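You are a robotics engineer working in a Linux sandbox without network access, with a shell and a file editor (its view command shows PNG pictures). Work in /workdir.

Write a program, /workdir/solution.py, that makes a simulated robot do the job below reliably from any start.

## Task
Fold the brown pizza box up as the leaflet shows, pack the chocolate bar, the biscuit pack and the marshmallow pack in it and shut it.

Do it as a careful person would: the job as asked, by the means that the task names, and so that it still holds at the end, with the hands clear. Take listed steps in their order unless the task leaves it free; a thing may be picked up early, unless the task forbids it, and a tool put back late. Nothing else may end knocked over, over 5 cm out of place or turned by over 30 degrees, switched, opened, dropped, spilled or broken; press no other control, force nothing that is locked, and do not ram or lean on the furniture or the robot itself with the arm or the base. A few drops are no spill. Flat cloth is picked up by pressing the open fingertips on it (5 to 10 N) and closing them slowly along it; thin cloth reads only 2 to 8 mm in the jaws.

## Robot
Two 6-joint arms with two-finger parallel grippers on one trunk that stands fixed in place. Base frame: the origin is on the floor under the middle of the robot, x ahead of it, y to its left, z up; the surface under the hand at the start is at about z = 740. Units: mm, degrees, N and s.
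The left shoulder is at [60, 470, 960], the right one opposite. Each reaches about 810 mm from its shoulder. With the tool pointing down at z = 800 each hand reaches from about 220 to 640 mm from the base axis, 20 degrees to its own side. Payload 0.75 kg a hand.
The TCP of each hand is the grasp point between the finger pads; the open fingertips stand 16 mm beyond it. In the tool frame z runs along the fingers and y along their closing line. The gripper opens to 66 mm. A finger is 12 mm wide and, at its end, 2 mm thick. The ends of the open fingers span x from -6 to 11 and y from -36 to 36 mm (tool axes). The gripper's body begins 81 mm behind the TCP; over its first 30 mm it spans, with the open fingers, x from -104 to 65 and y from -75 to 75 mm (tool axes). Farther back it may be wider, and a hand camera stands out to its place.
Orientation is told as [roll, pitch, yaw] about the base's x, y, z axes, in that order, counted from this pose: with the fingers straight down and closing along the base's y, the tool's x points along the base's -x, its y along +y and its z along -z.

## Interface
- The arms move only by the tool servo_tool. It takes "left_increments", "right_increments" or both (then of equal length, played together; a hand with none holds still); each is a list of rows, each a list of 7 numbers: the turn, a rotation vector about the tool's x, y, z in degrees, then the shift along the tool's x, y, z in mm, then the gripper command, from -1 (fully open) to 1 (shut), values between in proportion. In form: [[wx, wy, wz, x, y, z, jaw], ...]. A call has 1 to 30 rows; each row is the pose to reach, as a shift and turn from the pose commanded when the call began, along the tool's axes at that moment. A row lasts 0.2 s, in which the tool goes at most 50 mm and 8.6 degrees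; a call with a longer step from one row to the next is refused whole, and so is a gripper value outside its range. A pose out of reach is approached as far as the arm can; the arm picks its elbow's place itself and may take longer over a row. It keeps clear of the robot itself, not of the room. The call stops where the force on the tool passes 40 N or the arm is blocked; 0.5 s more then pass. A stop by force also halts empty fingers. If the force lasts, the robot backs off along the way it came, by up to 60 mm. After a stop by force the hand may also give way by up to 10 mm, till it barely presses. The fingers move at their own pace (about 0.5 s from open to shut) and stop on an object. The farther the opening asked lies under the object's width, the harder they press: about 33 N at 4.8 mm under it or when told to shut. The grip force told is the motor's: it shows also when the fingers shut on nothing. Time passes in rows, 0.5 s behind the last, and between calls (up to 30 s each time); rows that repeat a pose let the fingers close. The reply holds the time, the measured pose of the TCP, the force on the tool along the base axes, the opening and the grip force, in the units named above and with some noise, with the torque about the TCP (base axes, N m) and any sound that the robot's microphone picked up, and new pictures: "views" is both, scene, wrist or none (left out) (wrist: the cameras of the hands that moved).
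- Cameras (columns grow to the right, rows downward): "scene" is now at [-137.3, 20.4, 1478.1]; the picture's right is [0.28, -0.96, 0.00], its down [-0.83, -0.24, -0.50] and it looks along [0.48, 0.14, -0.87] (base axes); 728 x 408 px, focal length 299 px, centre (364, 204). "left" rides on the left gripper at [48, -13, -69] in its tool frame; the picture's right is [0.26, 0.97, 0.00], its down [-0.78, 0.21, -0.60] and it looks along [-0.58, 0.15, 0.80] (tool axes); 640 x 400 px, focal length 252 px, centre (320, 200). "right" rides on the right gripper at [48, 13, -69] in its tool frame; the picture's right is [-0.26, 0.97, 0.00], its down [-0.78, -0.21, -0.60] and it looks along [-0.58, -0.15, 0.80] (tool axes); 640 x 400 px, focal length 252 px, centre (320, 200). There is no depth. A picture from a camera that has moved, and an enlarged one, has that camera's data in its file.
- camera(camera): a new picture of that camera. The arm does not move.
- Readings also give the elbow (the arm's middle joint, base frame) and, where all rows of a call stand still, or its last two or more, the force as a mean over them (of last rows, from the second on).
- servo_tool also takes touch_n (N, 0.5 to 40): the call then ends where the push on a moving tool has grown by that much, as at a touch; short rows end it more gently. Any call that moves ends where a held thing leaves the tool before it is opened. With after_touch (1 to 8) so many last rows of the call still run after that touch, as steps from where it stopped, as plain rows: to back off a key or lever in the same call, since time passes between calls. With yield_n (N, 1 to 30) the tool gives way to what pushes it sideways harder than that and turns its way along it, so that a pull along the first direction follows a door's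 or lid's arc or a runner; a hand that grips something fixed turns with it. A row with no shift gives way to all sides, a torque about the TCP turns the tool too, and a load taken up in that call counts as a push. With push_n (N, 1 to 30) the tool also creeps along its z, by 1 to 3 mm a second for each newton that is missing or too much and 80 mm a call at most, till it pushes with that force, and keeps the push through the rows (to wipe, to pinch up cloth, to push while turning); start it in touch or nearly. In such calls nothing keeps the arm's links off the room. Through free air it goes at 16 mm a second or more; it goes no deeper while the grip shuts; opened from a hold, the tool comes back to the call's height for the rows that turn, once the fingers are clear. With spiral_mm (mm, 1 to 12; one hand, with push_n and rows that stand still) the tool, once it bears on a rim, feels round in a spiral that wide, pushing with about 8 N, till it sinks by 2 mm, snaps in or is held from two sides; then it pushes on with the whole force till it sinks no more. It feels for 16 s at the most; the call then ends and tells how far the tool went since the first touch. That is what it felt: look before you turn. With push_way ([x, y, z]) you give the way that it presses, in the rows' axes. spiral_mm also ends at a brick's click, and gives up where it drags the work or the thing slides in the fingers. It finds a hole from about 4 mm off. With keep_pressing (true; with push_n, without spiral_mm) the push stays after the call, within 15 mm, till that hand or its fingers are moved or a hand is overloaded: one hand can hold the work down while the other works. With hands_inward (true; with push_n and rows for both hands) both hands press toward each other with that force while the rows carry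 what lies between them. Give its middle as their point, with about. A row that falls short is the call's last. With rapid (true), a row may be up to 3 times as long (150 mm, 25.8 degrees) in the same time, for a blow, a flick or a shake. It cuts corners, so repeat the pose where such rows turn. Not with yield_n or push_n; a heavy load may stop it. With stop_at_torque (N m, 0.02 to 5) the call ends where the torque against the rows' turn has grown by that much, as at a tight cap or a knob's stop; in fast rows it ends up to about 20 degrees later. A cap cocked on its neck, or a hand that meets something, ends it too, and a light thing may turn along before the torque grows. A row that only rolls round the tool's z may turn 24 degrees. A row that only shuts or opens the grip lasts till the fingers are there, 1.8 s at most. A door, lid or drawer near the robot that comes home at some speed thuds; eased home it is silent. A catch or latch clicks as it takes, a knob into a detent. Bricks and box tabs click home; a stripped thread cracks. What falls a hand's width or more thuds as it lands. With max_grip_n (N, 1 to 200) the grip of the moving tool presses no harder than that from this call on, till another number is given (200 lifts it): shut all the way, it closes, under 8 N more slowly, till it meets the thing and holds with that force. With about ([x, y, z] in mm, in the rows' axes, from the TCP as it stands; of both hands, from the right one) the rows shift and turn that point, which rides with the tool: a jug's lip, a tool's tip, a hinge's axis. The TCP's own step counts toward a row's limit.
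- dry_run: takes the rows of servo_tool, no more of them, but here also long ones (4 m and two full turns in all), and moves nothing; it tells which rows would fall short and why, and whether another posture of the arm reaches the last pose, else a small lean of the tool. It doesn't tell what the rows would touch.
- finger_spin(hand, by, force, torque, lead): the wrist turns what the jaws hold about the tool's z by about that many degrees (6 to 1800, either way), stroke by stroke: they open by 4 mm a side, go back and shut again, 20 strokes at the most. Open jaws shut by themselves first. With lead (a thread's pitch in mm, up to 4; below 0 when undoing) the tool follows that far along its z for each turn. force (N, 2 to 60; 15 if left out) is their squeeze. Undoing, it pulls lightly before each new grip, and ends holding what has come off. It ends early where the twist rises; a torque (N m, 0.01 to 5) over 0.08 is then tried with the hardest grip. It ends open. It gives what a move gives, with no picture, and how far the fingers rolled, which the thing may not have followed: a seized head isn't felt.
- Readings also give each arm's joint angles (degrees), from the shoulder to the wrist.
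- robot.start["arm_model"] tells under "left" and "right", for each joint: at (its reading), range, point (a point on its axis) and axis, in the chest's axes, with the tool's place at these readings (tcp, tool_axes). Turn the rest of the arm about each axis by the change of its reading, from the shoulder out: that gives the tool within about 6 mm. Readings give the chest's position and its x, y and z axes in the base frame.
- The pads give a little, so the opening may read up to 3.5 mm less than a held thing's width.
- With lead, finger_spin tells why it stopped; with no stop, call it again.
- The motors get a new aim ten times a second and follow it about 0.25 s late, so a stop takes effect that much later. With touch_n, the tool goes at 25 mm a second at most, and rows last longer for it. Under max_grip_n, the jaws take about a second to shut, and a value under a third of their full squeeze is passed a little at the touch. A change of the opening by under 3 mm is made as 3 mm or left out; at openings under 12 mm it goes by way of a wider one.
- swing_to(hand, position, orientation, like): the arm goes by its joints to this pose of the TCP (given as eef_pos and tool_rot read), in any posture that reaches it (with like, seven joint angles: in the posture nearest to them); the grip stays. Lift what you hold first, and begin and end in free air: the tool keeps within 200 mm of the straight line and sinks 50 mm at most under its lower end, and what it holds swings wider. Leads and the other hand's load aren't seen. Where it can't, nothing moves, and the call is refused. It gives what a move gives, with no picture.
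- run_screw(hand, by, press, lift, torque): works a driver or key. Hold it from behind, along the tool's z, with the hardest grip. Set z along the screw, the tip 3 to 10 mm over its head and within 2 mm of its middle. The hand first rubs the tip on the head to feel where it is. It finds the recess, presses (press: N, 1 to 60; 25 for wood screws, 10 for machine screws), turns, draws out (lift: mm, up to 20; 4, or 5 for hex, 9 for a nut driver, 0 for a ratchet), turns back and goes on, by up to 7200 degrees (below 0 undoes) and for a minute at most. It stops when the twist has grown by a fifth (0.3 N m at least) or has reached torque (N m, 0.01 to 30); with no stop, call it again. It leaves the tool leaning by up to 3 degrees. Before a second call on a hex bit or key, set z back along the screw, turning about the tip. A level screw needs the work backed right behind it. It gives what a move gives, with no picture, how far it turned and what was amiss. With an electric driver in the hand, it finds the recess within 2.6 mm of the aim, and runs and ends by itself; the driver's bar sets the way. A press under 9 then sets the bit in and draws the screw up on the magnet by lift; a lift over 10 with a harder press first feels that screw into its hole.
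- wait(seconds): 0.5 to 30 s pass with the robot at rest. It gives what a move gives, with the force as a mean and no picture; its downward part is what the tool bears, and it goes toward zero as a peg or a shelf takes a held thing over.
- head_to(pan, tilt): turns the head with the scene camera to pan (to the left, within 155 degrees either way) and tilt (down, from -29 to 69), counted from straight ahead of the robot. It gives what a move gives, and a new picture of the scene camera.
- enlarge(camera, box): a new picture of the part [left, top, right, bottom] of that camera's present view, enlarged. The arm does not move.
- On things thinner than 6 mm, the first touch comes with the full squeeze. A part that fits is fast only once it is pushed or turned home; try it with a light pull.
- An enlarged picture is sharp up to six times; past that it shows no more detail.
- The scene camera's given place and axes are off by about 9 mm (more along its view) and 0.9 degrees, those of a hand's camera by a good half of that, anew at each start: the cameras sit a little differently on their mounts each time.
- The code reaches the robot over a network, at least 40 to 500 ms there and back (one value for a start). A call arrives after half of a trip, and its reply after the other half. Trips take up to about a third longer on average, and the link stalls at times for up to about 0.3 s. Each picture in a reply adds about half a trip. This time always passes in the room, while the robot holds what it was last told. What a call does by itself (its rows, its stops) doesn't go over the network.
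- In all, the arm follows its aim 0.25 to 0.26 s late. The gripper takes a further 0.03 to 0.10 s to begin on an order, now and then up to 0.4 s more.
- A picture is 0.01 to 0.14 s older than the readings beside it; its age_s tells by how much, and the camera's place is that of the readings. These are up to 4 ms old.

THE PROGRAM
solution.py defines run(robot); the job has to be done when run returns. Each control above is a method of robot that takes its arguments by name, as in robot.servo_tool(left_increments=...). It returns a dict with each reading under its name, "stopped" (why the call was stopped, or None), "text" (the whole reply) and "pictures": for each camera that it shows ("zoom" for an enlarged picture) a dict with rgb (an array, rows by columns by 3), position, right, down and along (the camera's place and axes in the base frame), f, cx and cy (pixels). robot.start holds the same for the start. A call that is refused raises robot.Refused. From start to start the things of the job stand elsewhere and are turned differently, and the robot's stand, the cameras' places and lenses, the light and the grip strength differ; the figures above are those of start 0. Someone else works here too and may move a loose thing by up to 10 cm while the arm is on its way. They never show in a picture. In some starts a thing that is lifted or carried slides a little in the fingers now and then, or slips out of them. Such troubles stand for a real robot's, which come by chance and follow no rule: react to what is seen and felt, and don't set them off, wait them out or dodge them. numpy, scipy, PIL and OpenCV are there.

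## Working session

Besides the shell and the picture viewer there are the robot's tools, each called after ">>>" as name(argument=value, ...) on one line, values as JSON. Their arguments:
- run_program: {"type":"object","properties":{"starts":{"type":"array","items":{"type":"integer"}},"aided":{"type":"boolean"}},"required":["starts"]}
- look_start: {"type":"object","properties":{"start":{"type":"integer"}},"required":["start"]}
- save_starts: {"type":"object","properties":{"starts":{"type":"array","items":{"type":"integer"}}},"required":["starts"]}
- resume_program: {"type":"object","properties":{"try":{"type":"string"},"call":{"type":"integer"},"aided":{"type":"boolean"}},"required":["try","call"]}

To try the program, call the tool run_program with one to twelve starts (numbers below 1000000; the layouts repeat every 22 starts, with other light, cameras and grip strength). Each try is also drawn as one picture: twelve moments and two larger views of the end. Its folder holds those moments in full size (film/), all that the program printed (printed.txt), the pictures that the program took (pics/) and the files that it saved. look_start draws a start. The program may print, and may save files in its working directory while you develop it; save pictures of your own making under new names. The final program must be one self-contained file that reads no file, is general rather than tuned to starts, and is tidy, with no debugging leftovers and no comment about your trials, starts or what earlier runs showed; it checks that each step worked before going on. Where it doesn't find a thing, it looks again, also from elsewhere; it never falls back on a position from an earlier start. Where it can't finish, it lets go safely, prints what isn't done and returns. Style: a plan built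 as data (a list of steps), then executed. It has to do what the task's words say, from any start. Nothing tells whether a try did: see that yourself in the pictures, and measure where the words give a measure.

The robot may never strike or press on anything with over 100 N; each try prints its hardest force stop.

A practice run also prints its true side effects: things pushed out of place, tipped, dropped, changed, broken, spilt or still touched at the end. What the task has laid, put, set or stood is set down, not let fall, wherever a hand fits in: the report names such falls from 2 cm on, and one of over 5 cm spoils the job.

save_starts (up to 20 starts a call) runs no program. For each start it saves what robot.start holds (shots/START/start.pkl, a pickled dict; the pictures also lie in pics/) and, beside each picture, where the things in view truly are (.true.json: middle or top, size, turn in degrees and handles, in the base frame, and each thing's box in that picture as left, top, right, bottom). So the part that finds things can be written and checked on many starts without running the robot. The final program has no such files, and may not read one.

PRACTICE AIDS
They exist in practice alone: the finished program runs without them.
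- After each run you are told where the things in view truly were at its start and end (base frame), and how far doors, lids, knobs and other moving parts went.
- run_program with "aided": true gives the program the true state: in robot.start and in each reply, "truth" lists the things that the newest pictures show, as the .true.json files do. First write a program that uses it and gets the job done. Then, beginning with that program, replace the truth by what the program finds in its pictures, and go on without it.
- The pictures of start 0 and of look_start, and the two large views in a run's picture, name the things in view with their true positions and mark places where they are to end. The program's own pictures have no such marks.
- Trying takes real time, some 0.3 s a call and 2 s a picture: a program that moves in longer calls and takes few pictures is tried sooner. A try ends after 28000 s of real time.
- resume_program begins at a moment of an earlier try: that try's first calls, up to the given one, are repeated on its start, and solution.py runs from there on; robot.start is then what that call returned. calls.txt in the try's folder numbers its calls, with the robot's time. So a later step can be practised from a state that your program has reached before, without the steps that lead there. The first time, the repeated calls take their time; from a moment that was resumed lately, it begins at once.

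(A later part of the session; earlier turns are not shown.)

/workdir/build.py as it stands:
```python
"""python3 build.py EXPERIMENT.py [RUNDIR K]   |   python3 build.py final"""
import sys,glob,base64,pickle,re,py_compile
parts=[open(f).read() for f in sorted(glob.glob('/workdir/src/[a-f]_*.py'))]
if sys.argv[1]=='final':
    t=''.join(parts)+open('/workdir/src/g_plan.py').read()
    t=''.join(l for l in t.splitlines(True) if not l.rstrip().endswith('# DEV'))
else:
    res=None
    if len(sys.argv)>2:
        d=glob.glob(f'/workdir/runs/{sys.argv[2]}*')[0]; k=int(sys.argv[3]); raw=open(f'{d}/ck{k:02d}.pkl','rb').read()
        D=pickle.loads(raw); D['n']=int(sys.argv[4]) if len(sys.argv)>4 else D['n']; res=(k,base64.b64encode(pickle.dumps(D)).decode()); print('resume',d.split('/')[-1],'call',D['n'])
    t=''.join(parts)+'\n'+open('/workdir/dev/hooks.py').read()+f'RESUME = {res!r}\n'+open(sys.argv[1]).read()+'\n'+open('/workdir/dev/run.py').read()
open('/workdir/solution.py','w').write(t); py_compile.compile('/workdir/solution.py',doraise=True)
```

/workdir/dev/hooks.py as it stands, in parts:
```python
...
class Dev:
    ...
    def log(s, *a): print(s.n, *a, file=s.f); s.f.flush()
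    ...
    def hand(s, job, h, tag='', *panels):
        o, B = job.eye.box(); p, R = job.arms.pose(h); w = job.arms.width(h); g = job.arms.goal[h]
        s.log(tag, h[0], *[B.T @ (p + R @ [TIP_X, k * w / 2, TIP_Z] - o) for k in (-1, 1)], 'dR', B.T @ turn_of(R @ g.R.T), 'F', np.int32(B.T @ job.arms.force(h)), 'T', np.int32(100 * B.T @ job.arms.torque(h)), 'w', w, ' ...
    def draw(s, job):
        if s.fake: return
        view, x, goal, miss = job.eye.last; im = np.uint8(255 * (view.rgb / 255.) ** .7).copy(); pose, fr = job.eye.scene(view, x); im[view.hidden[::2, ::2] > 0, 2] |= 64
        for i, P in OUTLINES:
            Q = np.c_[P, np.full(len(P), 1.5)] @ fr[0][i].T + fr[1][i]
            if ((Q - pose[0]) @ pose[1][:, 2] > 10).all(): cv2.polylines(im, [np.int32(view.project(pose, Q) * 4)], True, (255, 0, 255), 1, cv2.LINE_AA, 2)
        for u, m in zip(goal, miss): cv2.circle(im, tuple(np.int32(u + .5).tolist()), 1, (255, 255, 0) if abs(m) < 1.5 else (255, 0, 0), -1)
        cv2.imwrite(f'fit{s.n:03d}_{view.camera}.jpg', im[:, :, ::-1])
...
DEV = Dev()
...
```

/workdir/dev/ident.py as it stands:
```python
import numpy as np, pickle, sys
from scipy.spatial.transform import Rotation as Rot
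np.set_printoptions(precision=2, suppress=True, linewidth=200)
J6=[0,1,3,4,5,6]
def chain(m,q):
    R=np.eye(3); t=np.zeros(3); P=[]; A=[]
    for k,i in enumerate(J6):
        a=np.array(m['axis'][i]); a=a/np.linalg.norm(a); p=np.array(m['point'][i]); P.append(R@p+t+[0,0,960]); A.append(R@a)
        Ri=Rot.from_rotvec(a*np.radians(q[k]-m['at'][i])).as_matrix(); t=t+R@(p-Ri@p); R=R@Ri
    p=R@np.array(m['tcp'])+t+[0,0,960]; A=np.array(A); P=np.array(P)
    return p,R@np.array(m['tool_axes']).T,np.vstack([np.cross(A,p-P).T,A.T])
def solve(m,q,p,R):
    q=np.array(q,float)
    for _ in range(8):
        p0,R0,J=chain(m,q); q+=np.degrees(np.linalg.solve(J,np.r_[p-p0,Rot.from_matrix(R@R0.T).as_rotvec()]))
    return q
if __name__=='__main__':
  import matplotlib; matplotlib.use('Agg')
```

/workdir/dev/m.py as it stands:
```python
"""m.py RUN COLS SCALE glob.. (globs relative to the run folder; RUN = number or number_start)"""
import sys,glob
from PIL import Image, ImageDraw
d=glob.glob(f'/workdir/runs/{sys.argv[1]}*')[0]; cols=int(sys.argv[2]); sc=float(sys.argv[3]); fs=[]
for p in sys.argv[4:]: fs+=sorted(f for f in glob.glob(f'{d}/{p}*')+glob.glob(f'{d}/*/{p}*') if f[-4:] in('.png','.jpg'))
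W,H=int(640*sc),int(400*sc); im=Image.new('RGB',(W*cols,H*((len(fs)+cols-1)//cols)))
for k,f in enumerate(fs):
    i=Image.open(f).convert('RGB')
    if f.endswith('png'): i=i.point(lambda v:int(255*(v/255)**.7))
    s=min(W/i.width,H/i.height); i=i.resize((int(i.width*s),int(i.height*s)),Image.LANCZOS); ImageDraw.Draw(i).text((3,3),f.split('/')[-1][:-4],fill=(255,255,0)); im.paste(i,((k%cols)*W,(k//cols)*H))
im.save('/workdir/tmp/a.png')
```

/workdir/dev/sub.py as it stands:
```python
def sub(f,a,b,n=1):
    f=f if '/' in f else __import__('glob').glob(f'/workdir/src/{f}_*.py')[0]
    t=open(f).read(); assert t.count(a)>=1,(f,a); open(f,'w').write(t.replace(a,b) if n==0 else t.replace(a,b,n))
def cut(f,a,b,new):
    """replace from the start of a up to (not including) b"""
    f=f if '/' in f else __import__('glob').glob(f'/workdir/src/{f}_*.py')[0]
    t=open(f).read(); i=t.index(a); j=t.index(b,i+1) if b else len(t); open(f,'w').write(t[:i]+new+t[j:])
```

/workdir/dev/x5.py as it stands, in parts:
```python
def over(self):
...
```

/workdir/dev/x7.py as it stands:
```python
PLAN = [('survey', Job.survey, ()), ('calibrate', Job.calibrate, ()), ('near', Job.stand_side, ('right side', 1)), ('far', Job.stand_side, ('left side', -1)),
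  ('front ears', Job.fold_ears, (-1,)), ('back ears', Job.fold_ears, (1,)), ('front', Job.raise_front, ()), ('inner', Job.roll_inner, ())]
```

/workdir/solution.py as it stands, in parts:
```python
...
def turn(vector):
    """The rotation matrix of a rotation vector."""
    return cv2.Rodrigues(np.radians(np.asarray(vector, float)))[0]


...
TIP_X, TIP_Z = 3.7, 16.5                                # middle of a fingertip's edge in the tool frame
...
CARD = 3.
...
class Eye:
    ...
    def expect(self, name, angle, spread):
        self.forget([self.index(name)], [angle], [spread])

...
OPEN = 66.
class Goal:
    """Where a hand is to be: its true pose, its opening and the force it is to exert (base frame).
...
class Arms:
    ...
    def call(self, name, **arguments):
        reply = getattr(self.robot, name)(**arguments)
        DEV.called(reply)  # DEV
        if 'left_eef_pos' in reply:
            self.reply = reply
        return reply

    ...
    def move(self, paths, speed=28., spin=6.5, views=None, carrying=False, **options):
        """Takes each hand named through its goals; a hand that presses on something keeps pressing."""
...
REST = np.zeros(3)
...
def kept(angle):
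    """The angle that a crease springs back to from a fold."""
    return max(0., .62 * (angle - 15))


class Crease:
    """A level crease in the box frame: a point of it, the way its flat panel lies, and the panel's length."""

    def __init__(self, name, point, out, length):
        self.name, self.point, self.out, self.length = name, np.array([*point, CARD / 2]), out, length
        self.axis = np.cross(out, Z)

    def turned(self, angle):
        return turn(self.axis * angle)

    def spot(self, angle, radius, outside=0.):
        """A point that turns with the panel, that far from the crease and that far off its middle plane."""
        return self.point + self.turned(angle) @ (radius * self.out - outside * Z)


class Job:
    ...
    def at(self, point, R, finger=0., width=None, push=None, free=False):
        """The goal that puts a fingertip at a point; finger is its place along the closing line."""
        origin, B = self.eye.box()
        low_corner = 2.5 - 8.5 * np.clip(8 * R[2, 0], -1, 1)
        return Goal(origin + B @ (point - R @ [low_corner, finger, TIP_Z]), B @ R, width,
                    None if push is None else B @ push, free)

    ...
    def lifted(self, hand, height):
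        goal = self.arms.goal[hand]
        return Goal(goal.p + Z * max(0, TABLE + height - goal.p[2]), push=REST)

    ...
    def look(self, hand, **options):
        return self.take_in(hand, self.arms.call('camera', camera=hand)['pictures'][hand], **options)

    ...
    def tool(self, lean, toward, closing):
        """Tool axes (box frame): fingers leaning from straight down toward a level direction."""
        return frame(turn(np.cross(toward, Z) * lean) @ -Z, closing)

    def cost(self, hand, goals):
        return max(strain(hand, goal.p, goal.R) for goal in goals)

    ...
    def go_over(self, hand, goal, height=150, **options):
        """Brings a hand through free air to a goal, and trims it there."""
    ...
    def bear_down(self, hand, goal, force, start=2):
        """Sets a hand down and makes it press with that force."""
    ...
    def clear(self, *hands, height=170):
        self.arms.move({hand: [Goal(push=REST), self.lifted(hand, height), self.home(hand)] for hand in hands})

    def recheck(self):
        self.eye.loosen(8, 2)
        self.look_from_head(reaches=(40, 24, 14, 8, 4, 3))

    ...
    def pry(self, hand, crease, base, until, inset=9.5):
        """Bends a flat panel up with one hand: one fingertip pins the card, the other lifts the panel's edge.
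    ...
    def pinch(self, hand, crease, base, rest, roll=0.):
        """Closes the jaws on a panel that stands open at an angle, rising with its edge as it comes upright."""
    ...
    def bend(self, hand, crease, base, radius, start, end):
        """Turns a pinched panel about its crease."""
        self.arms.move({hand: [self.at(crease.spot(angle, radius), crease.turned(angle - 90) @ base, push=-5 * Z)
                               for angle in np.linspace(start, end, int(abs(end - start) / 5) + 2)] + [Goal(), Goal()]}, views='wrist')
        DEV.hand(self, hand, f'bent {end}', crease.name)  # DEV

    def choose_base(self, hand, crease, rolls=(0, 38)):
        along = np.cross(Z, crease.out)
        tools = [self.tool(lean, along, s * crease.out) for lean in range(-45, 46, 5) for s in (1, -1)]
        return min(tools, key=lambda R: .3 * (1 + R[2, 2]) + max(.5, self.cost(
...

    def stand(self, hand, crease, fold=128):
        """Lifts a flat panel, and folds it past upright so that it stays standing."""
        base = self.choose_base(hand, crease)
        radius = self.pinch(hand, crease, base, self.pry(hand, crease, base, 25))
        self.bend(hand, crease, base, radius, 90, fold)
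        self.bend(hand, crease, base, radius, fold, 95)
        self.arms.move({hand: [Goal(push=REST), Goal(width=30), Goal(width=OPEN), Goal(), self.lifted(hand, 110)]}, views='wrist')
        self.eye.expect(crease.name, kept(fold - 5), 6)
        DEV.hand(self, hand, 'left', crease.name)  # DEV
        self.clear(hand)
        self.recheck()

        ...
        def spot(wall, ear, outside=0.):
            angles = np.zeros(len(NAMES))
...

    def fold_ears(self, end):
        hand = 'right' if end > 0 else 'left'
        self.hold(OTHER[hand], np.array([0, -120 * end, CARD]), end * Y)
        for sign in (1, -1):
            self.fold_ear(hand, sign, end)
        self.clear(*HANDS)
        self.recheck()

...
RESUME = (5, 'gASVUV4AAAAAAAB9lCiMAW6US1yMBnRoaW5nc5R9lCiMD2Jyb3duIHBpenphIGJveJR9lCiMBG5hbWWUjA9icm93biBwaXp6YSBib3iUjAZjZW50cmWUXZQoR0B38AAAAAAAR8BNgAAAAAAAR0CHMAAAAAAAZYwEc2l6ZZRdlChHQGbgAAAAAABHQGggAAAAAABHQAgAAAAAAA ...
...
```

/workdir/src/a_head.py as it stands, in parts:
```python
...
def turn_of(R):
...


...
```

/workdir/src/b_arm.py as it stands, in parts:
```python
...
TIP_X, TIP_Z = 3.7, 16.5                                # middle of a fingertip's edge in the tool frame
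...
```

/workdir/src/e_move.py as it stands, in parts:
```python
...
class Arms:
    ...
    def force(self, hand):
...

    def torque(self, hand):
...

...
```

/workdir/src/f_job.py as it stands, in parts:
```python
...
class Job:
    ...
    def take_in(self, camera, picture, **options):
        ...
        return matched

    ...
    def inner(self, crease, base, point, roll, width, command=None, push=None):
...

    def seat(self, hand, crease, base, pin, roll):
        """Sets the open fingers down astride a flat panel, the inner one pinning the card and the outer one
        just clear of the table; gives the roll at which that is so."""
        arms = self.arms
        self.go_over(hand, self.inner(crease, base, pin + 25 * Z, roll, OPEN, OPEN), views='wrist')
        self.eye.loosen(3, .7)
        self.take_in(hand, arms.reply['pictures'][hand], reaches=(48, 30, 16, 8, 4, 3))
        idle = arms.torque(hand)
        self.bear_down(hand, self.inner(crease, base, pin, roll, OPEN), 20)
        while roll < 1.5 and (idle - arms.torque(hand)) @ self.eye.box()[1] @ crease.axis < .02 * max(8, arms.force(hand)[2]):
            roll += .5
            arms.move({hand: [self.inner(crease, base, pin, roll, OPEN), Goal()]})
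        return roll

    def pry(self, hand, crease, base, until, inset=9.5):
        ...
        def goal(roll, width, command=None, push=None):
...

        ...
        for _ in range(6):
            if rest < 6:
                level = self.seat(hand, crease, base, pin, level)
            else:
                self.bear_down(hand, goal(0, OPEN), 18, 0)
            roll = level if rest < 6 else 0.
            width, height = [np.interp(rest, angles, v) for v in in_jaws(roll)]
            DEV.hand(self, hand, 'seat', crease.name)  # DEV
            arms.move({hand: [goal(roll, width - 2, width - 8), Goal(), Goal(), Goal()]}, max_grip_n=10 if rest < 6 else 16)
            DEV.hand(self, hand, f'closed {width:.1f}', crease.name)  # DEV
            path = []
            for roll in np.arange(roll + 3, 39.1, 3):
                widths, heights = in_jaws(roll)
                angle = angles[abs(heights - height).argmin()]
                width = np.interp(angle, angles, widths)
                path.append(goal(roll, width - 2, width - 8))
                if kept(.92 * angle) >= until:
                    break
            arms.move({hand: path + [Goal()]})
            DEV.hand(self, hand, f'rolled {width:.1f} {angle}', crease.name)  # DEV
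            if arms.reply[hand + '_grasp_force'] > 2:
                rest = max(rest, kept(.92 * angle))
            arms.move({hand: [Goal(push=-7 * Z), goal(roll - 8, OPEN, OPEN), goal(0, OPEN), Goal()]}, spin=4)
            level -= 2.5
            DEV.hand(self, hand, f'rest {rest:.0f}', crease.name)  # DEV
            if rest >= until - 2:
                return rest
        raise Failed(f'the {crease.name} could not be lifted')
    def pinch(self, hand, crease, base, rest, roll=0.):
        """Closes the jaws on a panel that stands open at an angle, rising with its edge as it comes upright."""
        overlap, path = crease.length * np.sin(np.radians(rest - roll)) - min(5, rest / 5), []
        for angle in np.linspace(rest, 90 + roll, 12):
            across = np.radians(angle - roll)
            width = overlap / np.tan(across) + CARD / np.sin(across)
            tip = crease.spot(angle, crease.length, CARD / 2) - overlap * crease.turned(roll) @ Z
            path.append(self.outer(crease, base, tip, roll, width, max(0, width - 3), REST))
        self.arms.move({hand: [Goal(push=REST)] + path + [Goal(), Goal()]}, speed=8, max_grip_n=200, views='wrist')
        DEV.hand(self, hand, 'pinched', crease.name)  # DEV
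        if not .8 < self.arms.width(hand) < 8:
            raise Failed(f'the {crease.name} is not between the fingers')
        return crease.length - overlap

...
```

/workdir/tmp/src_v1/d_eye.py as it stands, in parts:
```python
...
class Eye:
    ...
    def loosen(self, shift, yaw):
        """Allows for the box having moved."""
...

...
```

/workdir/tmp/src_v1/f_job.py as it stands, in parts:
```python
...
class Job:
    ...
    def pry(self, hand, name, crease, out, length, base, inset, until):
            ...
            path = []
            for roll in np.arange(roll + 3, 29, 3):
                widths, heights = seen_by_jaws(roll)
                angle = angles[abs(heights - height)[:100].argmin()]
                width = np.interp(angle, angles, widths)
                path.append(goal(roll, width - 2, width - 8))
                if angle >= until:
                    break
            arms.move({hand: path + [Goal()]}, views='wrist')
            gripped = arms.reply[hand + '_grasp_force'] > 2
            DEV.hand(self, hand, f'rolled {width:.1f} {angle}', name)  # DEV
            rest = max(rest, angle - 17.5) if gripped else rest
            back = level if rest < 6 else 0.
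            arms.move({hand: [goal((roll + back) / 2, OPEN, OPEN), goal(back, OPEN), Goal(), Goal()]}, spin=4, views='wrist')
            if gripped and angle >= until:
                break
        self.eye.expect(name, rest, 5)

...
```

```bash
cd /workdir
python3 - <<'E'
import sys; sys.path.insert(0,'dev')
from sub import *
sub('f','''        low_corner = 2.5 - 8.5 * np.clip(8 * R[2, 0], -1, 1)
        return Goal(origin + B @ (point - R @ [low_corner, finger, TIP_Z])''','''        return Goal(origin + B @ (point - R @ [low_corner(R), finger, TIP_Z])''')
sub('f','''class Crease:''','''def low_corner(R):
    """The place on a fingertip's edge that comes down first, along the tool's x."""
    return 2.5 - 8.5 * np.clip(8 * R[2, 0], -1, 1)


def standoff(R, finger, normal, depth):
    """How far the low corner of a pad is from an upright panel that this finger touches, reaching so deep."""
    corners = np.array([[x + flare * h - low_corner(R), finger * thick * (2 + .4 * h), -h]
                        for x, flare in ((-6, -.3), (11, .3)) for thick in (0, 1) for h in (0, -depth / R[2, 2])])
    return -(corners @ R.T @ normal).min()


class Crease:''')
cut('f','    def stand(self','    def fold_ears','''    def press_over(self, hand, crease, base, radius, start, fold):
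        """Goes on from a pinch: the outer fingertip presses the panel down till the inner one meets the card."""
        def pressing(angle):
            share = (angle - start) / (fold - start)
            roll = start - 90 + share * (np.degrees(np.arcsin((crease.spot(fold, radius, CARD / 2)[2] - CARD - .5) / 45)) - start + 90)
            width = 14 + 31 * share
            return self.outer(crease, base, crease.spot(angle, radius, CARD / 2), roll, width, width, -(7 + 9 * share) * Z)
        path = [pressing(angle) for angle in np.linspace(start, fold, 10)]
        self.arms.move({hand: path[:-1]}, speed=6)
        DEV.hand(self, hand, 'pressing', crease.name)  # DEV
        self.bear_down(hand, path[-1], 24, 0)
        DEV.look(self, hand)  # DEV
        DEV.hand(self, hand, 'pressed', crease.name)  # DEV
        self.arms.move({hand: path[::-1] + [self.at(crease.spot(start, radius), crease.turned(start - 90) @ base, 0, 0, -5 * Z), Goal()]}, speed=6)

    def stand(self, hand, crease, fold=160):
        """Lifts a flat panel, and folds it so far past upright that it springs back to upright."""
        base = self.choose_base(hand, crease)
        radius = self.pinch(hand, crease, base, self.pry(hand, crease, base, 25))
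        self.bend(hand, crease, base, radius, 90, 125)
        self.press_over(hand, crease, base, radius, 125, fold)
        self.bend(hand, crease, base, radius, 125, 100)
        self.arms.move({hand: [Goal(push=REST), Goal(width=30), Goal(width=OPEN), Goal(), self.lifted(hand, 110)]}, views='wrist')
        self.eye.expect(crease.name, kept(fold), 6)
        DEV.hand(self, hand, 'left', crease.name)  # DEV
        self.clear(hand)
        self.recheck()

    def stand_side(self, name, sign):
        self.stand('right', Crease(name, (91.5 * sign, 35), sign * X, 51.5))

    def fold_ear(self, hand, sign, end):
        """The outer finger pushes an ear round, low down; then the jaws squeeze it toward its side wall."""
        side = 'right' if sign > 0 else 'left'
        name, hinge = f'{side} {"back" if end > 0 else "front"} ear', np.array([91.5 * sign, 93.2 * end, 0])
        tools = [self.tool(lean, -end * Y, s * X) for lean in (20, 25, 30, 35, 40) for s in (1, -1)]
        R = min(tools, key=lambda R: 1 + R[2, 2] + max(.5, self.cost(
            hand, [self.at(hinge + [sign * x, end * y, 20], R) for x, y in ((20, 25), (-60, -5), (-8, -35))])))
        outer = np.sign(sign * R[0, 1])

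        def touching(finger, angle, radius, height):
            E = turn(Z * sign * end * angle)
            normal = sign * E @ X
            return hinge + radius * end * E @ Y + (CARD / 2 + standoff(R, finger, normal, 51 - height)) * normal + height * Z

        def pushing(angle, shift=REST):
            width = np.interp(angle, (0, 100), (OPEN, 48))
            return self.at(touching(outer, angle, 30, 18) + shift, R, outer * width / 2, width)

        def squeezing(angle, shift=REST):
            point = touching(-outer, angle, 30, 28)
            width = max(14, 93 - sign * point[0] + np.interp(angle, (104, 120), (7, 0)))
            return self.at(point - sign * np.interp(angle, (60, 100), (0, 3)) * X + shift, R, -outer * width / 2, width)
        self.go_over(hand, pushing(0, 54 * sign * X), height=110)
        self.arms.move({hand: [pushing(angle) for angle in range(0, 101, 10)] + [Goal()]}, speed=8, views='wrist')
        DEV.hand(self, hand, 'pushed', name, side + ' side')  # DEV
        self.arms.move({hand: [pushing(angle) for angle in range(90, 29, -15)] + [pushing(30, 50 * Z), squeezing(25, 40 * Z), squeezing(25)]}, speed=12)
        self.arms.move({hand: [squeezing(angle) for angle in range(30, 121, 6)] + [Goal()]}, speed=6, views='wrist')
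        DEV.hand(self, hand, 'half', name, side + ' side')  # DEV
        self.arms.move({hand: [squeezing(angle) for angle in range(126, 163, 6)] + [Goal(), Goal()]}, speed=6, views='wrist')
        DEV.hand(self, hand, 'full', name, side + ' side')  # DEV
        self.arms.move({hand: [squeezing(angle) for angle in range(156, 65, -6)] + [self.lifted(hand, 110)][:0] + [squeezing(66, 70 * Z)]}, speed=10, views='wrist')
        DEV.hand(self, hand, 'left', name, side + ' side')  # DEV
        self.eye.expect(name, 90, 8)

''')
sub('f',' + [self.lifted(hand, 110)][:0]','')
sub('f','np.array([0, -120 * end, CARD])','np.array([0, -132 * end, CARD])')
sub('dev/hooks.py','    def draw(s, job):','''    def look(s, job, h): job.arms.call('camera', camera=h)
    def draw(s, job):''')
E
python3 build.py dev/x7.py 029 1 && python3 dev/fake2.py 14
```

```text
resume 029_start14 call 9
start 14 calls 160 pics 48 s 306 45r:far601 1
```

>>> resume_program(try="029_start14", call=9, aided=true)

```text
start 14: the program ran to its end; ended at 371 s after 135 calls; force stops 0; side effects: treat box front is still touched; treat box left back ear is still touched; picture: runs/042_start14/film.png
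truly, at the start (base frame, mm): brown pizza box middle [388.0, -53.0, 741.0], turned -176.0 degrees; chocolate bar middle [351.0, 333.0, 748.0], turned -100.0 degrees; brown pizza box inside top [388.0, -54.0, 743.0], turned -176.0 degrees; biscuit pack middle [461.0, 275.0, 751.0], turned -115.0 degrees; marshmallow pack middle [577.0, 292.0, 751.0], turned 71.0 degrees; brown pizza box right side middle [271.0, -61.0, 741.0], turned to 0.0 degrees (shut 90.0, open 0.0); brown pizza box right back ear middle [280.0, -183.0, 741.0], turned to 0.0 degrees (shut 90.0, open 0.0); brown pizza box right front ear middle [262.0, 61.0, 741.0], turned to -0.0 degrees (shut 90.0, open 0.0); brown pizza box front wall middle [379.0, 69.0, 741.0], turned to -0.0 degrees (shut 90.0, open 0.0); brown pizza box back wall middle [397.0, -174.0, 741.0], turned to -0.0 degrees (shut 90.0, open 0.0); brown pizza box wall top middle [376.0, 98.0, 741.0], turned to -0.0 degrees (shut 90.0, open 0.0); brown pizza box inner wall middle [374.0, 127.0, 741.0], turned to 0.0 degrees (shut 90.0, open 0.0); brown pizza box left side middle [505.0, -44.0, 741.0], turned to 0.0 degrees (shut 90.0, open 0.0); brown pizza box right lid wing middle [299.0, -303.0, 741.0], turned to 0.0 degrees (shut 90.0, open 0.0); brown pizza box left back ear middle [514.0, -165.0, 741.0], turned to 0.0 degrees (shut 90.0, open 0.0); brown pizza box left front ear middle [495.0, 78.0, 741.0], turned to -0.0 degrees (shut 90.0, open 0.0)
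truly, at the end (base frame, mm): brown pizza box middle [377.0, -54.0, 741.0], turned 179.0 degrees; chocolate bar middle [351.0, 333.0, 748.0], turned -100.0 degrees; brown pizza box inside top [377.0, -56.0, 743.0], turned 179.0 degrees; biscuit pack middle [461.0, 275.0, 751.0], turned -115.0 degrees; marshmallow pack middle [577.0, 292.0, 751.0], turned 71.0 degrees; brown pizza box front wall middle [378.0, 68.0, 741.0], turned to -0.0 degrees (shut 90.0, open 0.0); brown pizza box wall top middle [379.0, 97.0, 742.0], turned to 0.1 degrees (shut 90.0, open 0.0); brown pizza box left back ear middle [478.0, -177.0, 765.0], turned to 9.9 degrees (shut 90.0, open 0.0); brown pizza box inner wall middle [379.0, 125.0, 742.0], turned to 0.0 degrees (shut 90.0, open 0.0); brown pizza box right front ear middle [293.0, 44.0, 780.0], turned to 82.3 degrees (shut 90.0, open 0.0); brown pizza box left front ear middle [464.0, 54.0, 776.0], turned to 57.3 degrees (shut 90.0, open 0.0); brown pizza box left lid wing middle [482.0, -298.0, 742.0], turned to 0.6 degrees (shut 90.0, open 0.0); brown pizza box back wall middle [376.0, -177.0, 741.0], turned to 0.0 degrees (shut 90.0, open 0.0); brown pizza box left side middle [483.0, -55.0, 763.0], turned to 55.7 degrees (shut 90.0, open 0.0); brown pizza box right side middle [270.0, -53.0, 762.0], turned to 51.3 degrees (shut 90.0, open 0.0); brown pizza box lid middle [375.0, -294.0, 741.0], turned to -0.0 degrees (shut 90.0, open 0.0)
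truly, parts that move: brown pizza box right side turns from 90 (shut) to 0 (open) degrees: 0 at the start, 0 to 123.5 on the way, 51.3 at the end; brown pizza box right back ear turns from 90 (shut) to 0 (open) degrees: 0 at the start, 0 to 151.9 on the way, 81.5 at the end; brown pizza box right front ear turns from 90 (shut) to 0 (open) degrees: -0 at the start, -0 to 153.1 on the way, 82.3 at the end; brown pizza box front wall turns from 90 (shut) to 0 (open) degrees: -0 at the start, -0 to 0.3 on the way, -0 at the end; brown pizza box back wall turns from 90 (shut) to 0 (open) degrees: -0 at the start, -0.1 to 4.2 on the way, 0 at the end; brown pizza box wall top turns from 90 (shut) to 0 (open) degrees: -0 at the start, -0.1 to 0.1 on the way, 0.1 at the end; brown pizza box inner wall turns from 90 (shut) to 0 (open) degrees: 0 at the start, 0 to 0 on the way, 0 at the end; brown pizza box left side turns from 90 (shut) to 0 (open) degrees: 0 at the start, 0 to 115.7 on the way, 55.7 at the end
EXC ove was stopped: {reply["stopped"]}')
<run_path>.Failed: a move was stopped: stopped in row 3 (right hand): the arm was blocked (hand on something outside); the commanded pose is now the measured one
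```

```bash
cd /workdir && ./L 042 160 | grep -v -e seat -e closed | head -70
```

```text
10 == 2 near
16 rolled 57.4 49.0 r [86.2 33.1 2.4] [128.7 33.9 35.1] F [6 5 23] T [12 36 18] w 53.7 g 8.0 rs 46.7
17 rest 19 r [83.6 30.8 2. ] [149.3 30.3 2.4] F [-1 -1 2] T [16 0 -8] w 65.7 g 0.0 rs 20.1
22 rolled 54.1 61.0 r [87.3 32.1 2.2] [127. 32.9 30.2] F [6 5 21] T [8 43 14] w 48.5 g 7.4 rs 38.6
23 rest 25 r [83.2 31.1 2.1] [148.9 30.6 2.3] F [-1 -1 4] T [17 6 -11] w 65.7 g 0.0 rs 20.5
24 pinched r [88.9 29.5 38.4] [91. 29.5 38.4] F [0 0 2] T [19 12 2] w 2.1 g 32.6 rs 86.7
25 bent 125 r [70.2 30.5 30.1] [71.8 30.5 31.2] F [6 4 1] T [-17 17 -12] w 2.0 g 32.1 rs 123.5
26 pressing r [28.1 30.2 2.4] [67.4 30.1 14.9] F [0 -3 5] T [6 -11 -2] w 41.3 g 0.1 rs 63.0
30 pressed r [26.5 30.3 1.9] [65.4 30.2 13.9] F [2 0 21] T [22 19 -10] w 40.7 g 0.0 rs 63.3
32 bent 100 r [85.3 32. 30.5] [87.3 32. 30.9] F [-2 -3 -1] T [9 -2 0] w 2.0 g 32.1 rs 95.5
33 left r [53.3 30.3 88.7] [118.2 30.3 100.4] F [0 0 -4] T [-9 3 -7] w 65.9 g 0.0 rs 63.3
35 ck2 box [403. -51. 182.6] 0.96 [401.0, -47.0, 742.0] 183.0 0 rs 63~0/63 ls 1~0/1
35 == 3 far
44 rolled 57.9 45.0 r [-120. 32.7 33.1] [-79.4 32.9 3.6] F [4 2 21] T [29 -42 -9] w 50.2 g 0.1 ls 0.0
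45 rest 0 r [-146.6 30. 2.4] [-81.1 30.3 2.7] F [8 4 0] T [-2 7 2] w 65.5 g 0.1 ls 0.0
56 rolled 57.9 45.0 r [-118.6 32.2 33.4] [-79.4 32.4 3.7] F [2 1 15] T [33 -35 -14] w 49.1 g 0.1 ls 0.3
57 rest 0 r [-146. 30.5 2.6] [-80. 30.9 2.8] F [-4 -2 6] T [15 -30 10] w 66.0 g 0.0 ls 0.3
68 rolled 57.9 45.0 r [-120. 32.3 34. ] [-79.6 32.6 3.5] F [4 3 22] T [30 -46 1] w 50.6 g 0.0 ls 1.2
69 rest 0 r [-147.1 30.9 2.8] [-81.1 31.2 2.8] F [7 5 3] T [1 7 -1] w 66.0 g 0.0 ls 1.2
78 rolled 57.9 45.0 r [-122.3 32.9 33.3] [-82.4 32.7 3.7] F [0 -1 15] T [23 -21 -11] w 49.7 g 0.1 ls 12.9
79 rest 0 r [-147.2 32.3 3.2] [-81.5 32.3 2.9] F [6 5 3] T [1 12 0] w 65.7 g 0.0 ls 12.9
91 rolled 57.9 45.0 r [-122.1 34.1 34.1] [-81. 33.8 3.6] F [2 1 21] T [33 -62 -14] w 51.2 g 3.8 ls 52.8
92 rest 16 r [-147.5 31.8 2.7] [-81.8 32.1 2.8] F [7 5 4] T [-1 9 3] w 65.7 g 0.0 ls 23.4
97 rolled 54.4 62.0 r [-119.2 33.7 33. ] [-81.8 33.1 3.7] F [0 -2 15] T [5 -40 -5] w 47.6 g 4.0 ls 56.5
98 rest 26 r [-148.4 30.8 2.7] [-82.7 31. 2.9] F [7 6 2] T [0 10 0] w 65.7 g 0.1 ls 26.7
99 pinched r [-92.2 28.9 33.2] [-88.3 28.9 33.2] F [-8 -5 -1] T [14 -30 5] w 3.9 g 11.9 ls 79.0
100 bent 125 r [-72.4 29.8 29.7] [-69.5 29.8 27.6] F [0 -1 2] T [14 -16 -14] w 3.6 g 11.0 ls 115.7
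101 pressing r [-65.3 36.1 14.7] [-26.3 36.2 3.3] F [-1 2 10] T [0 4 14] w 40.6 g 0.1 ls 58.0
105 pressed r [-63.4 37.3 14. ] [-25.4 36.9 3. ] F [-8 -4 20] T [-1 -7 0] w 39.6 g 0.1 ls 58.0
107 bent 100 r [-83. 30.1 32.2] [-81. 30.1 31.8] F [3 3 0] T [6 4 7] w 2.0 g 32.3 ls 92.4
108 left r [-115.9 26.8 94.3] [-51. 27. 83.4] F [-1 -1 -3] T [-13 7 -2] w 65.9 g 0.1 ls 61.1
110 ck3 box [374. -55.7 181.6] 0.92 [372.0, -52.0, 742.0] 182.0 0 rs 62~0/62 ls 61~0/61
110 == 4 front ears
110 hold [0. -0.5 -0.9] [0. -0.9 0.5] 52.922387993010716
114 hold r [34.1 125.6 4.9] [-31.8 125.1 5.2] F [-4 -2 12] T [-10 15 0] w 65.9 g 0.2
116 pushed l [60.6 -99.8 19.1] [11.2 -99.5 19.2] F [3 -5 1] T [6 1 2] w 49.4 g 0.0 rfe 89.5 rs 63.4
118 half l [86.6 -86.9 30.6] [51.8 -86.9 30.7] F [2 -6 1] T [0 10 -3] w 34.8 g 0.0 rfe 121.9 rs 57.2
119 full l [86.9 -61.6 30.4] [70.5 -61.6 30.5] F [1 -5 1] T [11 6 3] w 16.4 g 0.1 rfe 153.1 rs 55.9
120 left l [99.9 -118.2 98.5] [71.6 -118.2 98.5] F [0 0 -3] T [11 5 5] w 28.3 g 0.0 rfe 82.5 rs 53.2
123 pushed l [-61.9 -96.1 24.4] [-13.7 -95.8 24.3] F [3 -4 2] T [-2 -8 -3] w 48.2 g 0.0 lfe 92.3 ls 61.0
125 half l [-103.5 -93.3 33.8] [-68.8 -92.4 33.7] F [5 -10 2] T [3 10 15] w 34.8 g 0.6 lfe 95.6 ls 59.6
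126 full l [-116.9 -85. 30.3] [-99.7 -84. 30.2] F [5 -16 2] T [-2 13 12] w 17.2 g 0.7 lfe 106.3 ls 54.9
127 left l [-99.7 -110.5 101.1] [-70.2 -110.6 101.2] F [0 0 -3] T [9 9 5] w 29.5 g 0.1 lfe 57.3 ls 59.8
129 ck4 box [378.9 -59. 179.5] 0.9 [377.0, -55.0, 742.0] 180.0 0 rs 53~0/53 rfe 82~0/82 rbe 1~0/1 ls 60~0/60 lfe 57~0/57
129 == 5 back ears
129 hold [0. 0.4 -0.9] [0. 0.9 0.4] 37.78401263675926
132 hold l [-30.6 -122.8 5. ] [34.7 -124.1 5. ] F [1 0 15] T [0 37 1] w 65.3 g 0.0
134 pushed r [58.9 97.1 24.1] [11.7 97.4 23.9] F [2 3 2] T [-5 -6 14] w 47.2 g 0.1 rbe 93.6 rs 63.3
136 half r [87.6 83.9 34.4] [53.5 84.2 34.4] F [2 4 2] T [-10 -4 4] w 34.1 g 0.0 rbe 124.6 rs 54.0
137 full r [88.3 60.3 33.5] [72.4 60.5 33.5] F [1 2 1] T [-7 -4 11] w 15.9 g 0.0 rbe 151.9 rs 54.0
138 left r [97.8 112. 107. ] [68.6 112.3 107.2] F [0 0 -3] T [6 5 -11] w 29.2 g 0.2 rbe 81.5 rs 51.3
141 pushed r [-60.3 100.6 20.3] [-12.1 100.4 20.4] F [4 2 2] T [-7 9 -11] w 48.2 g 0.0 lbe 90.5 ls 61.3
143 half r [-138.3 134.8 50.5] [-104.4 131.8 48.5] F [-1 21 23] T [29 -53 42] w 34.1 g 0.1 lbe 13.0 ls 64.1
144 STOP stopped in row 3 (right hand): the arm was blocked (hand on something outside); the commanded pose is now the measured o
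144 ~~~~^^^^^^^^^^^^
 File "solution.py", line 876, in fold_ears
 self.fold_ear(hand, sign, end)
 ~~~~~~~~~~~~~^^^^^^^^^^^^^^^^^
 File "solution.py", line 866, in fold_ear
 self.arms.move({hand: [squeezing(angle) for angle in range(126, 163, 6)] + [Goal(), Goal()]}, speed=6, views='wrist')
 ~~~~~~~~~~~~~~^^^^^^^^^^^^^^^^^^^^^^^^^^^^^^^^^^^^^^^^^^^^^^^^^^^^^^^^^^^^^^^^^^^^^^^^^^^^^^^^^^^^^^^^^^^^^^^^^^^^^^^
 File "solution.py", line 537, in move
 raise Failed(f'a move was stopped: {reply["stopped"]}')
<run_path>.Failed: a move was stopped: stopped in row 3 (right hand): the arm was blocked (hand on something outside); the commanded pose is now the measured on
```

```bash
cd /workdir && ./L 042 160 | grep -e seat -e closed | head -16; ./L 038 150 | sed -n '3,11p'
```

```text
14 seat r [83.3 31.7 1.7] [149.1 32.8 -2.4] F [-2 -3 13] T [-7 58 13] w 66.0 g 0.2 rs 0.0
15 closed 61.1 r [84.7 32.7 1.6] [143.4 33.9 -2. ] F [-1 0 15] T [2 63 12] w 58.8 g 9.0 rs 0.1
20 seat r [83.8 30.8 1.8] [149.8 31.4 1.8] F [0 -2 12] T [-4 55 8] w 66.0 g 0.1 rs 20.1
21 closed 58.8 r [87.1 31.8 1.8] [138.6 32.5 1.7] F [0 -1 13] T [-4 42 9] w 51.5 g 0.2 rs 20.1
42 seat r [-147.3 29.8 -0.1] [-81.8 30. 2.3] F [-5 -4 19] T [27 -56 14] w 65.5 g 0.0 ls 1.3
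43 closed 61.1 r [-143.1 30.3 0.3] [-82.1 30. 2.5] F [-10 -6 17] T [10 -56 5] w 61.0 g 8.8 ls 1.5
54 seat r [-145.6 30.6 0.5] [-79.9 30.6 2.5] F [-6 -3 15] T [24 -58 7] w 65.7 g 0.7 ls 0.0
55 closed 61.1 r [-142.8 30.7 0.8] [-79.7 30.7 2.6] F [-6 -3 14] T [16 -54 5] w 63.1 g 9.4 ls 0.4
66 seat r [-147.4 29.7 0.4] [-81.8 29.9 2.4] F [-3 -2 16] T [19 -49 3] w 65.7 g 0.2 ls 0.3
67 closed 61.1 r [-142.6 29.9 0.7] [-81.2 29.9 2.3] F [1 0 15] T [-4 -21 1] w 61.4 g 9.0 ls 1.0
76 seat r [-146.5 30.4 0.1] [-80.9 30.6 2.4] F [-6 -5 15] T [27 -43 16] w 65.7 g 0.0 ls 1.2
77 closed 61.1 r [-142.4 31.3 0.3] [-81.2 31.2 2.4] F [-2 -1 14] T [18 -38 5] w 61.2 g 9.5 ls 1.4
89 seat r [-147.7 30.8 0.2] [-82.6 30.5 2.3] F [0 0 15] T [1 -39 0] w 65.1 g 0.0 ls 12.9
90 closed 61.1 r [-140.6 30.9 0.1] [-82.4 30.6 2.1] F [-2 -2 17] T [16 -38 5] w 58.2 g 9.2 ls 12.8
95 seat r [-147.5 32.6 2.1] [-82.2 32.2 2.4] F [-9 -5 16] T [12 -59 8] w 65.3 g 0.1 ls 23.4
96 closed 59.3 r [-134.9 32.2 1.8] [-83.3 32. 2.4] F [1 1 17] T [4 -35 0] w 51.6 g 0.0 ls 23.4
19 closed r [-68.3 258.6 1.7] [-128.4 258.9 0.1] F [-5 -1 16] T [-20 -40 -1] w 60.1 g 8.5 lw 0.9
20 rolled r [-65.5 259.8 2. ] [-124.1 260.4 9.4] F [-4 -1 17] T [-16 -79 -2] w 59.1 g 8.9 lw 13.0
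29 10 10 fit 1.00 [0.9 1. 0.7 -0.4 -0.6] r [-69.1 255.6 2.6] [-134.4 255.9 0.8] F [-2 -1 16] T [-3 -40 -8] w 65.3 g 0.1 lw 0.1
30 closed r [-68.7 256.1 2.6] [-128.8 256.4 0.9] F [-8 -3 16] T [-3 -59 2] w 60.1 g 8.8 lw 0.5
31 rolled r [-65.6 257.2 2.8] [-124.2 257.9 10.4] F [-6 -1 19] T [0 -92 11] w 59.1 g 8.1 lw 13.1
39 20 10 fit 0.97 [0.6 0.6 0.1 -1.1] r [-69.5 256.5 3.7] [-135.1 255.2 1.6] F [-6 0 14] T [-1 -39 29] w 65.7 g 0.0 lw 0.1
40 closed r [-69.1 256.5 3.7] [-128.9 256.1 1.6] F [-6 -1 14] T [-15 -54 17] w 59.8 g 9.1 lw 0.2
41 rolled r [-67.3 257.2 3.9] [-125.6 257.3 11.2] F [-4 0 15] T [-2 -74 24] w 58.8 g 7.5 lw 11.7
49 35 10 fit 0.90 [0.7 0.2 -0.4 -0.9] r [-69. 257.2 5.2] [-134.4 256.1 3.1] F [-4 0 14] T [-18 -30 21] w 65.4 g 0.1 lw 0.0
```

```bash
cd /workdir && ls runs/042_start14/*.jpg; python3 dev/m.py 042 2 0.9 fit036 fit046 fit058 fit070
```

```text
runs/042_start14/fit011_right.jpg
runs/042_start14/fit035_scene.jpg
runs/042_start14/fit036_right.jpg
runs/042_start14/fit046_right.jpg
runs/042_start14/fit058_right.jpg
runs/042_start14/fit070_right.jpg
runs/042_start14/fit080_right.jpg
runs/042_start14/fit110_scene.jpg
runs/042_start14/fit129_scene.jpg
```

View /workdir/tmp/a.png

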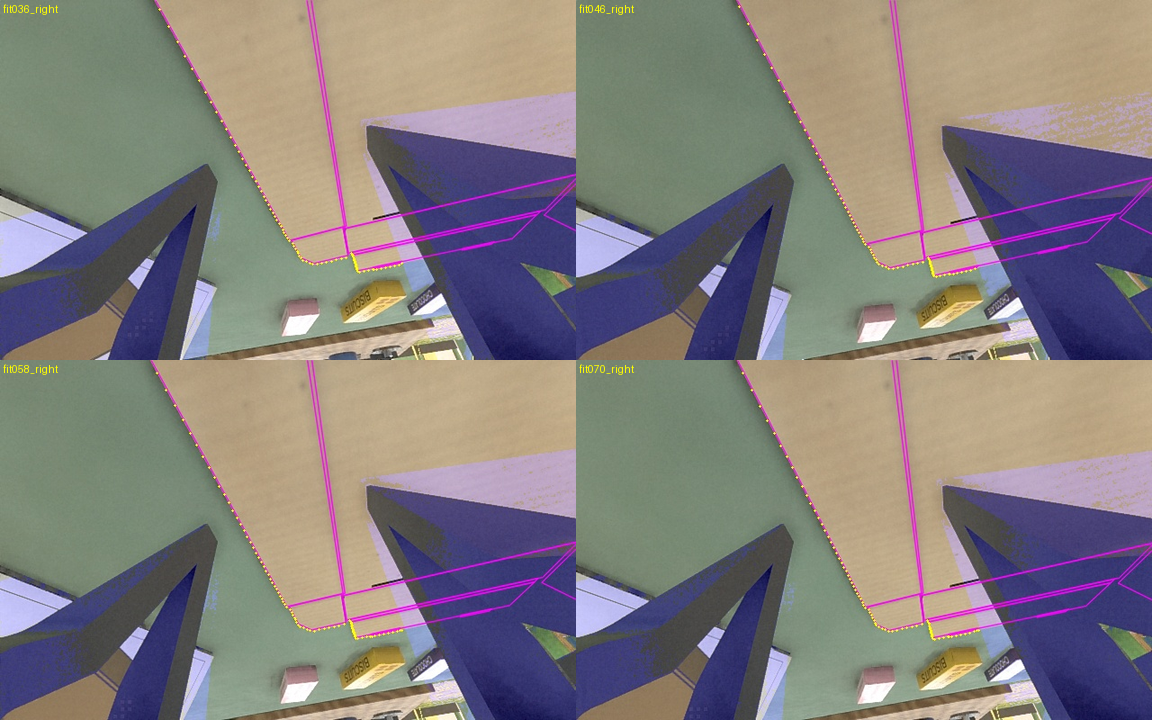

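```bash
cd /workdir
python3 - <<'E'
import sys; sys.path.insert(0,'dev')
from sub import *
cut('f','    def press_over(self','    def stand_side','''    def press_over(self, hand, crease, base, rest, fold):
        """With the inner fingertip pinning the card, the jaws close and take a standing panel far over."""
        arms, inset = self.arms, .8 * crease.length
        pin = crease.point - inset * crease.out + CARD / 2 * Z

        def closing(angle, squeeze):
            roll = np.clip(angle - 100, 0, 32)
            way, across = crease.turned(roll) @ crease.out, np.radians(angle - roll)
            width = (crease.spot(angle, crease.length * (across < np.pi / 2), CARD / 2) - pin) @ way
            if across >= np.pi / 2:
                width = (crease.spot(angle, 0, CARD / 2) - pin) @ crease.turned(angle) @ Z / (way @ crease.turned(angle) @ Z)
            return self.inner(crease, base, pin, roll, min(OPEN, width), min(OPEN, width - squeeze))
        self.go_over(hand, self.inner(crease, base, pin + 20 * Z, 0, OPEN, OPEN), views='wrist')
        self.eye.loosen(4, 1)
        self.take_in(hand, arms.reply['pictures'][hand], reaches=(48, 30, 16, 8, 4, 3))
        self.bear_down(hand, self.inner(crease, base, pin, 0, OPEN), 24)
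        DEV.hand(self, hand, 'anchored', crease.name)  # DEV
        angles = np.linspace(rest, fold, 16)
        arms.move({hand: [closing(angle, np.interp(angle, (100, 160), (0, 3))) for angle in angles] + [Goal(), Goal()]}, spin=4, max_grip_n=200, views='wrist')
        DEV.hand(self, hand, f'pressed {arms.goal[hand].width:.1f}', crease.name)  # DEV
        arms.move({hand: [Goal(push=-14 * Z)] + [closing(angle, 0) for angle in angles[::-2]] + [Goal(width=OPEN), Goal(push=REST), self.lifted(hand, 110)]}, spin=4, views='wrist')

    def stand(self, hand, crease, fold=160):
        """Lifts a flat panel, and folds it so far past upright that it springs back to upright."""
        base = self.choose_base(hand, crease)
        radius = self.pinch(hand, crease, base, self.pry(hand, crease, base, 25))
        self.bend(hand, crease, base, radius, 90, 126)
        self.bend(hand, crease, base, radius, 126, 90)
        self.arms.move({hand: [Goal(push=REST), Goal(width=30), Goal(width=OPEN), Goal()]})
        self.eye.expect(crease.name, kept(122), 6)
        self.press_over(hand, crease, base, kept(122), fold)
        self.eye.expect(crease.name, kept(fold), 6)
        DEV.hand(self, hand, 'left', crease.name)  # DEV
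        self.clear(hand)
        self.recheck()

''')
sub('f','max_grip_n=10 if rest < 6 else 16','max_grip_n=16')
sub('f','self.inner(crease, base, pin, roll, OPEN), 20)','self.inner(crease, base, pin, roll, OPEN), 23)')
sub('f','max(0, width - 3), REST))','width - 3 if width > 9 else 0, REST))')
sub('f','''            arms.move({hand: path + [Goal()]})
''','''            arms.move({hand: path + [Goal()]}, views='wrist')
''')
sub('dev/hooks.py',"s.log(tag, h[0], *[B.T @ (p + R @ [TIP_X, k * w / 2, TIP_Z] - o) for k in (-1, 1)], 'dR', B.T @ turn_of(R @ g.R.T), 'F', np.int32(B.T @ job.arms.force(h)), 'T', np.int32(100 * B.T @ job.arms.torque(h)), 'w'","s.log(tag, h[0], *[np.int32(np.round(B.T @ (p + R @ [low_corner(B.T @ R), k * w / 2, TIP_Z] - o))) for k in (-1, 1)], 'F', np.int32(B.T @ job.arms.force(h)), 'w'")
E
python3 build.py dev/x7.py 029 1 && python3 dev/fake2.py 14 && grep -e pressed tmp/log.txt
```

```text
resume 029_start14 call 9
start 14 calls 160 pics 56 s 319 45r:far601 1
41 pressed 15.0 r [52 35  4] [64 35 12] F [0 0 0] w 14.996824166331683 g 10 rs nan
77 pressed 15.0 r [-64  35  12] [-52  35   4] F [0 0 0] w 14.996824166331683 g 10 ls nan
```

>>> resume_program(try="029_start14", call=9, aided=true)

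```text
start 14: the program ran to its end; ended at 64 s after 14 calls; force stops 1, the hardest at 40 N; side effects: treat box is still touched; picture: runs/043_start14/film.png
truly, at the start (base frame, mm): brown pizza box middle [388.0, -53.0, 741.0], turned -176.0 degrees; chocolate bar middle [351.0, 333.0, 748.0], turned -100.0 degrees; brown pizza box inside top [388.0, -54.0, 743.0], turned -176.0 degrees; biscuit pack middle [461.0, 275.0, 751.0], turned -115.0 degrees; marshmallow pack middle [577.0, 292.0, 751.0], turned 71.0 degrees; brown pizza box right side middle [271.0, -61.0, 741.0], turned to 0.0 degrees (shut 90.0, open 0.0); brown pizza box right back ear middle [280.0, -183.0, 741.0], turned to 0.0 degrees (shut 90.0, open 0.0); brown pizza box right front ear middle [262.0, 61.0, 741.0], turned to -0.0 degrees (shut 90.0, open 0.0); brown pizza box front wall middle [379.0, 69.0, 741.0], turned to -0.0 degrees (shut 90.0, open 0.0); brown pizza box back wall middle [397.0, -174.0, 741.0], turned to -0.0 degrees (shut 90.0, open 0.0); brown pizza box wall top middle [376.0, 98.0, 741.0], turned to -0.0 degrees (shut 90.0, open 0.0); brown pizza box inner wall middle [374.0, 127.0, 741.0], turned to 0.0 degrees (shut 90.0, open 0.0); brown pizza box left side middle [505.0, -44.0, 741.0], turned to 0.0 degrees (shut 90.0, open 0.0); brown pizza box right lid wing middle [299.0, -303.0, 741.0], turned to 0.0 degrees (shut 90.0, open 0.0); brown pizza box left back ear middle [514.0, -165.0, 741.0], turned to 0.0 degrees (shut 90.0, open 0.0); brown pizza box left front ear middle [495.0, 78.0, 741.0], turned to -0.0 degrees (shut 90.0, open 0.0)
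truly, at the end (base frame, mm): brown pizza box middle [396.0, -51.0, 742.0], turned -176.0 degrees; chocolate bar middle [351.0, 333.0, 748.0], turned -100.0 degrees; brown pizza box inside top [396.0, -53.0, 743.0], turned -176.0 degrees; biscuit pack middle [461.0, 275.0, 751.0], turned -115.0 degrees; marshmallow pack middle [577.0, 292.0, 751.0], turned 71.0 degrees; brown pizza box right side middle [280.0, -59.0, 749.0], turned to 17.9 degrees (shut 90.0, open 0.0); brown pizza box right back ear middle [288.0, -181.0, 749.0], turned to 0.0 degrees (shut 90.0, open 0.0); brown pizza box back wall middle [404.0, -173.0, 742.0], turned to 0.0 degrees (shut 90.0, open 0.0); brown pizza box right front ear middle [272.0, 63.0, 749.0], turned to -0.0 degrees (shut 90.0, open 0.0); brown pizza box front wall middle [387.0, 71.0, 742.0], turned to 0.0 degrees (shut 90.0, open 0.0); brown pizza box right lid wing middle [305.0, -301.0, 742.0], turned to 0.0 degrees (shut 90.0, open 0.0); brown pizza box wall top middle [385.0, 99.0, 742.0], turned to 0.0 degrees (shut 90.0, open 0.0); brown pizza box lid middle [412.0, -290.0, 741.0], turned to -0.0 degrees (shut 90.0, open 0.0); brown pizza box left side middle [512.0, -43.0, 742.0], turned to 0.0 degrees (shut 90.0, open 0.0); brown pizza box inner wall middle [383.0, 128.0, 742.0], turned to 0.0 degrees (shut 90.0, open 0.0); brown pizza box left back ear middle [521.0, -165.0, 742.0], turned to 0.1 degrees (shut 90.0, open 0.0)
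truly, parts that move: brown pizza box right side turns from 90 (shut) to 0 (open) degrees: 0 at the start, 0 to 17.9 on the way, 17.9 at the end; brown pizza box right back ear turns from 90 (shut) to 0 (open) degrees: 0 at the start, 0 to 0 on the way, 0 at the end; brown pizza box right front ear turns from 90 (shut) to 0 (open) degrees: -0 at the start, -0 to -0 on the way, -0 at the end; brown pizza box front wall turns from 90 (shut) to 0 (open) degrees: -0 at the start, -0 to -0 on the way, 0 at the end; brown pizza box back wall turns from 90 (shut) to 0 (open) degrees: -0 at the start, -0 to -0 on the way, 0 at the end; brown pizza box wall top turns from 90 (shut) to 0 (open) degrees: -0 at the start, -0 to -0 on the way, 0 at the end; brown pizza box inner wall turns from 90 (shut) to 0 (open) degrees: 0 at the start, 0 to 0 on the way, 0 at the end; brown pizza box left side turns from 90 (shut) to 0 (open) degrees: 0 at the start, 0 to 0 on the way, 0 at the end
EXC <run_path>.Failed: a move was stopped: stopped in row 3 (right hand): the force on the tool passed its limit at 40 N (the readings are from after the stop); the commanded pose is now the measured one
```

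```bash
cd /workdir && ./L 043 160 | head -8; cat runs/043_start14/calls.txt | tail -6; grep -n "def " dev/ident.py | head; sed -n 1,200p runs/043_start14/printed.txt | head -5
```

```text
10 == 2 near
14 seat r [83 36 1] [149 37 -3] F [-2 -4 14] w 66.0 g 0.1 rs 0.0
15 closed 61.1 r [86 37 1] [144 38 -2] F [-1 -1 15] w 57.7 g 15.4 rs 0.3
16 STOP stopped in row 15 (right hand): the held thing left the tool; the commanded pose is now the measured one
17 rolled 57.4 49.0 r [91 35 2] [128 35 31] F [7 2 24] w 47.5 g 0.1 rs 17.9
18 rest 0 r [83 36 2] [149 36 2] F [-1 -1 3] w 65.4 g 0.0 rs 17.9
22 seat r [83 36 1] [149 37 -6] F [-1 -2 19] w 66.0 g 1.4 rs 17.9
23 STOP stopped in row 3 (right hand): the force on the tool passed its limit at 40 N (the readings are from after the stop); th
18 56.0 s servo_tool
19 57.5 s servo_tool
20 60.2 s servo_tool
21 61.7 s servo_tool
22 63.2 s servo_tool
23 64.3 s servo_tool
5:def chain(m,q):
12:def solve(m,q,p,R):
EXC <run_path>.Failed: a move was stopped: stopped in row 3 (right hand): the force on the tool passed its limit at 40 N (the readings are from after the stop); the commanded pose is now the measured one
```

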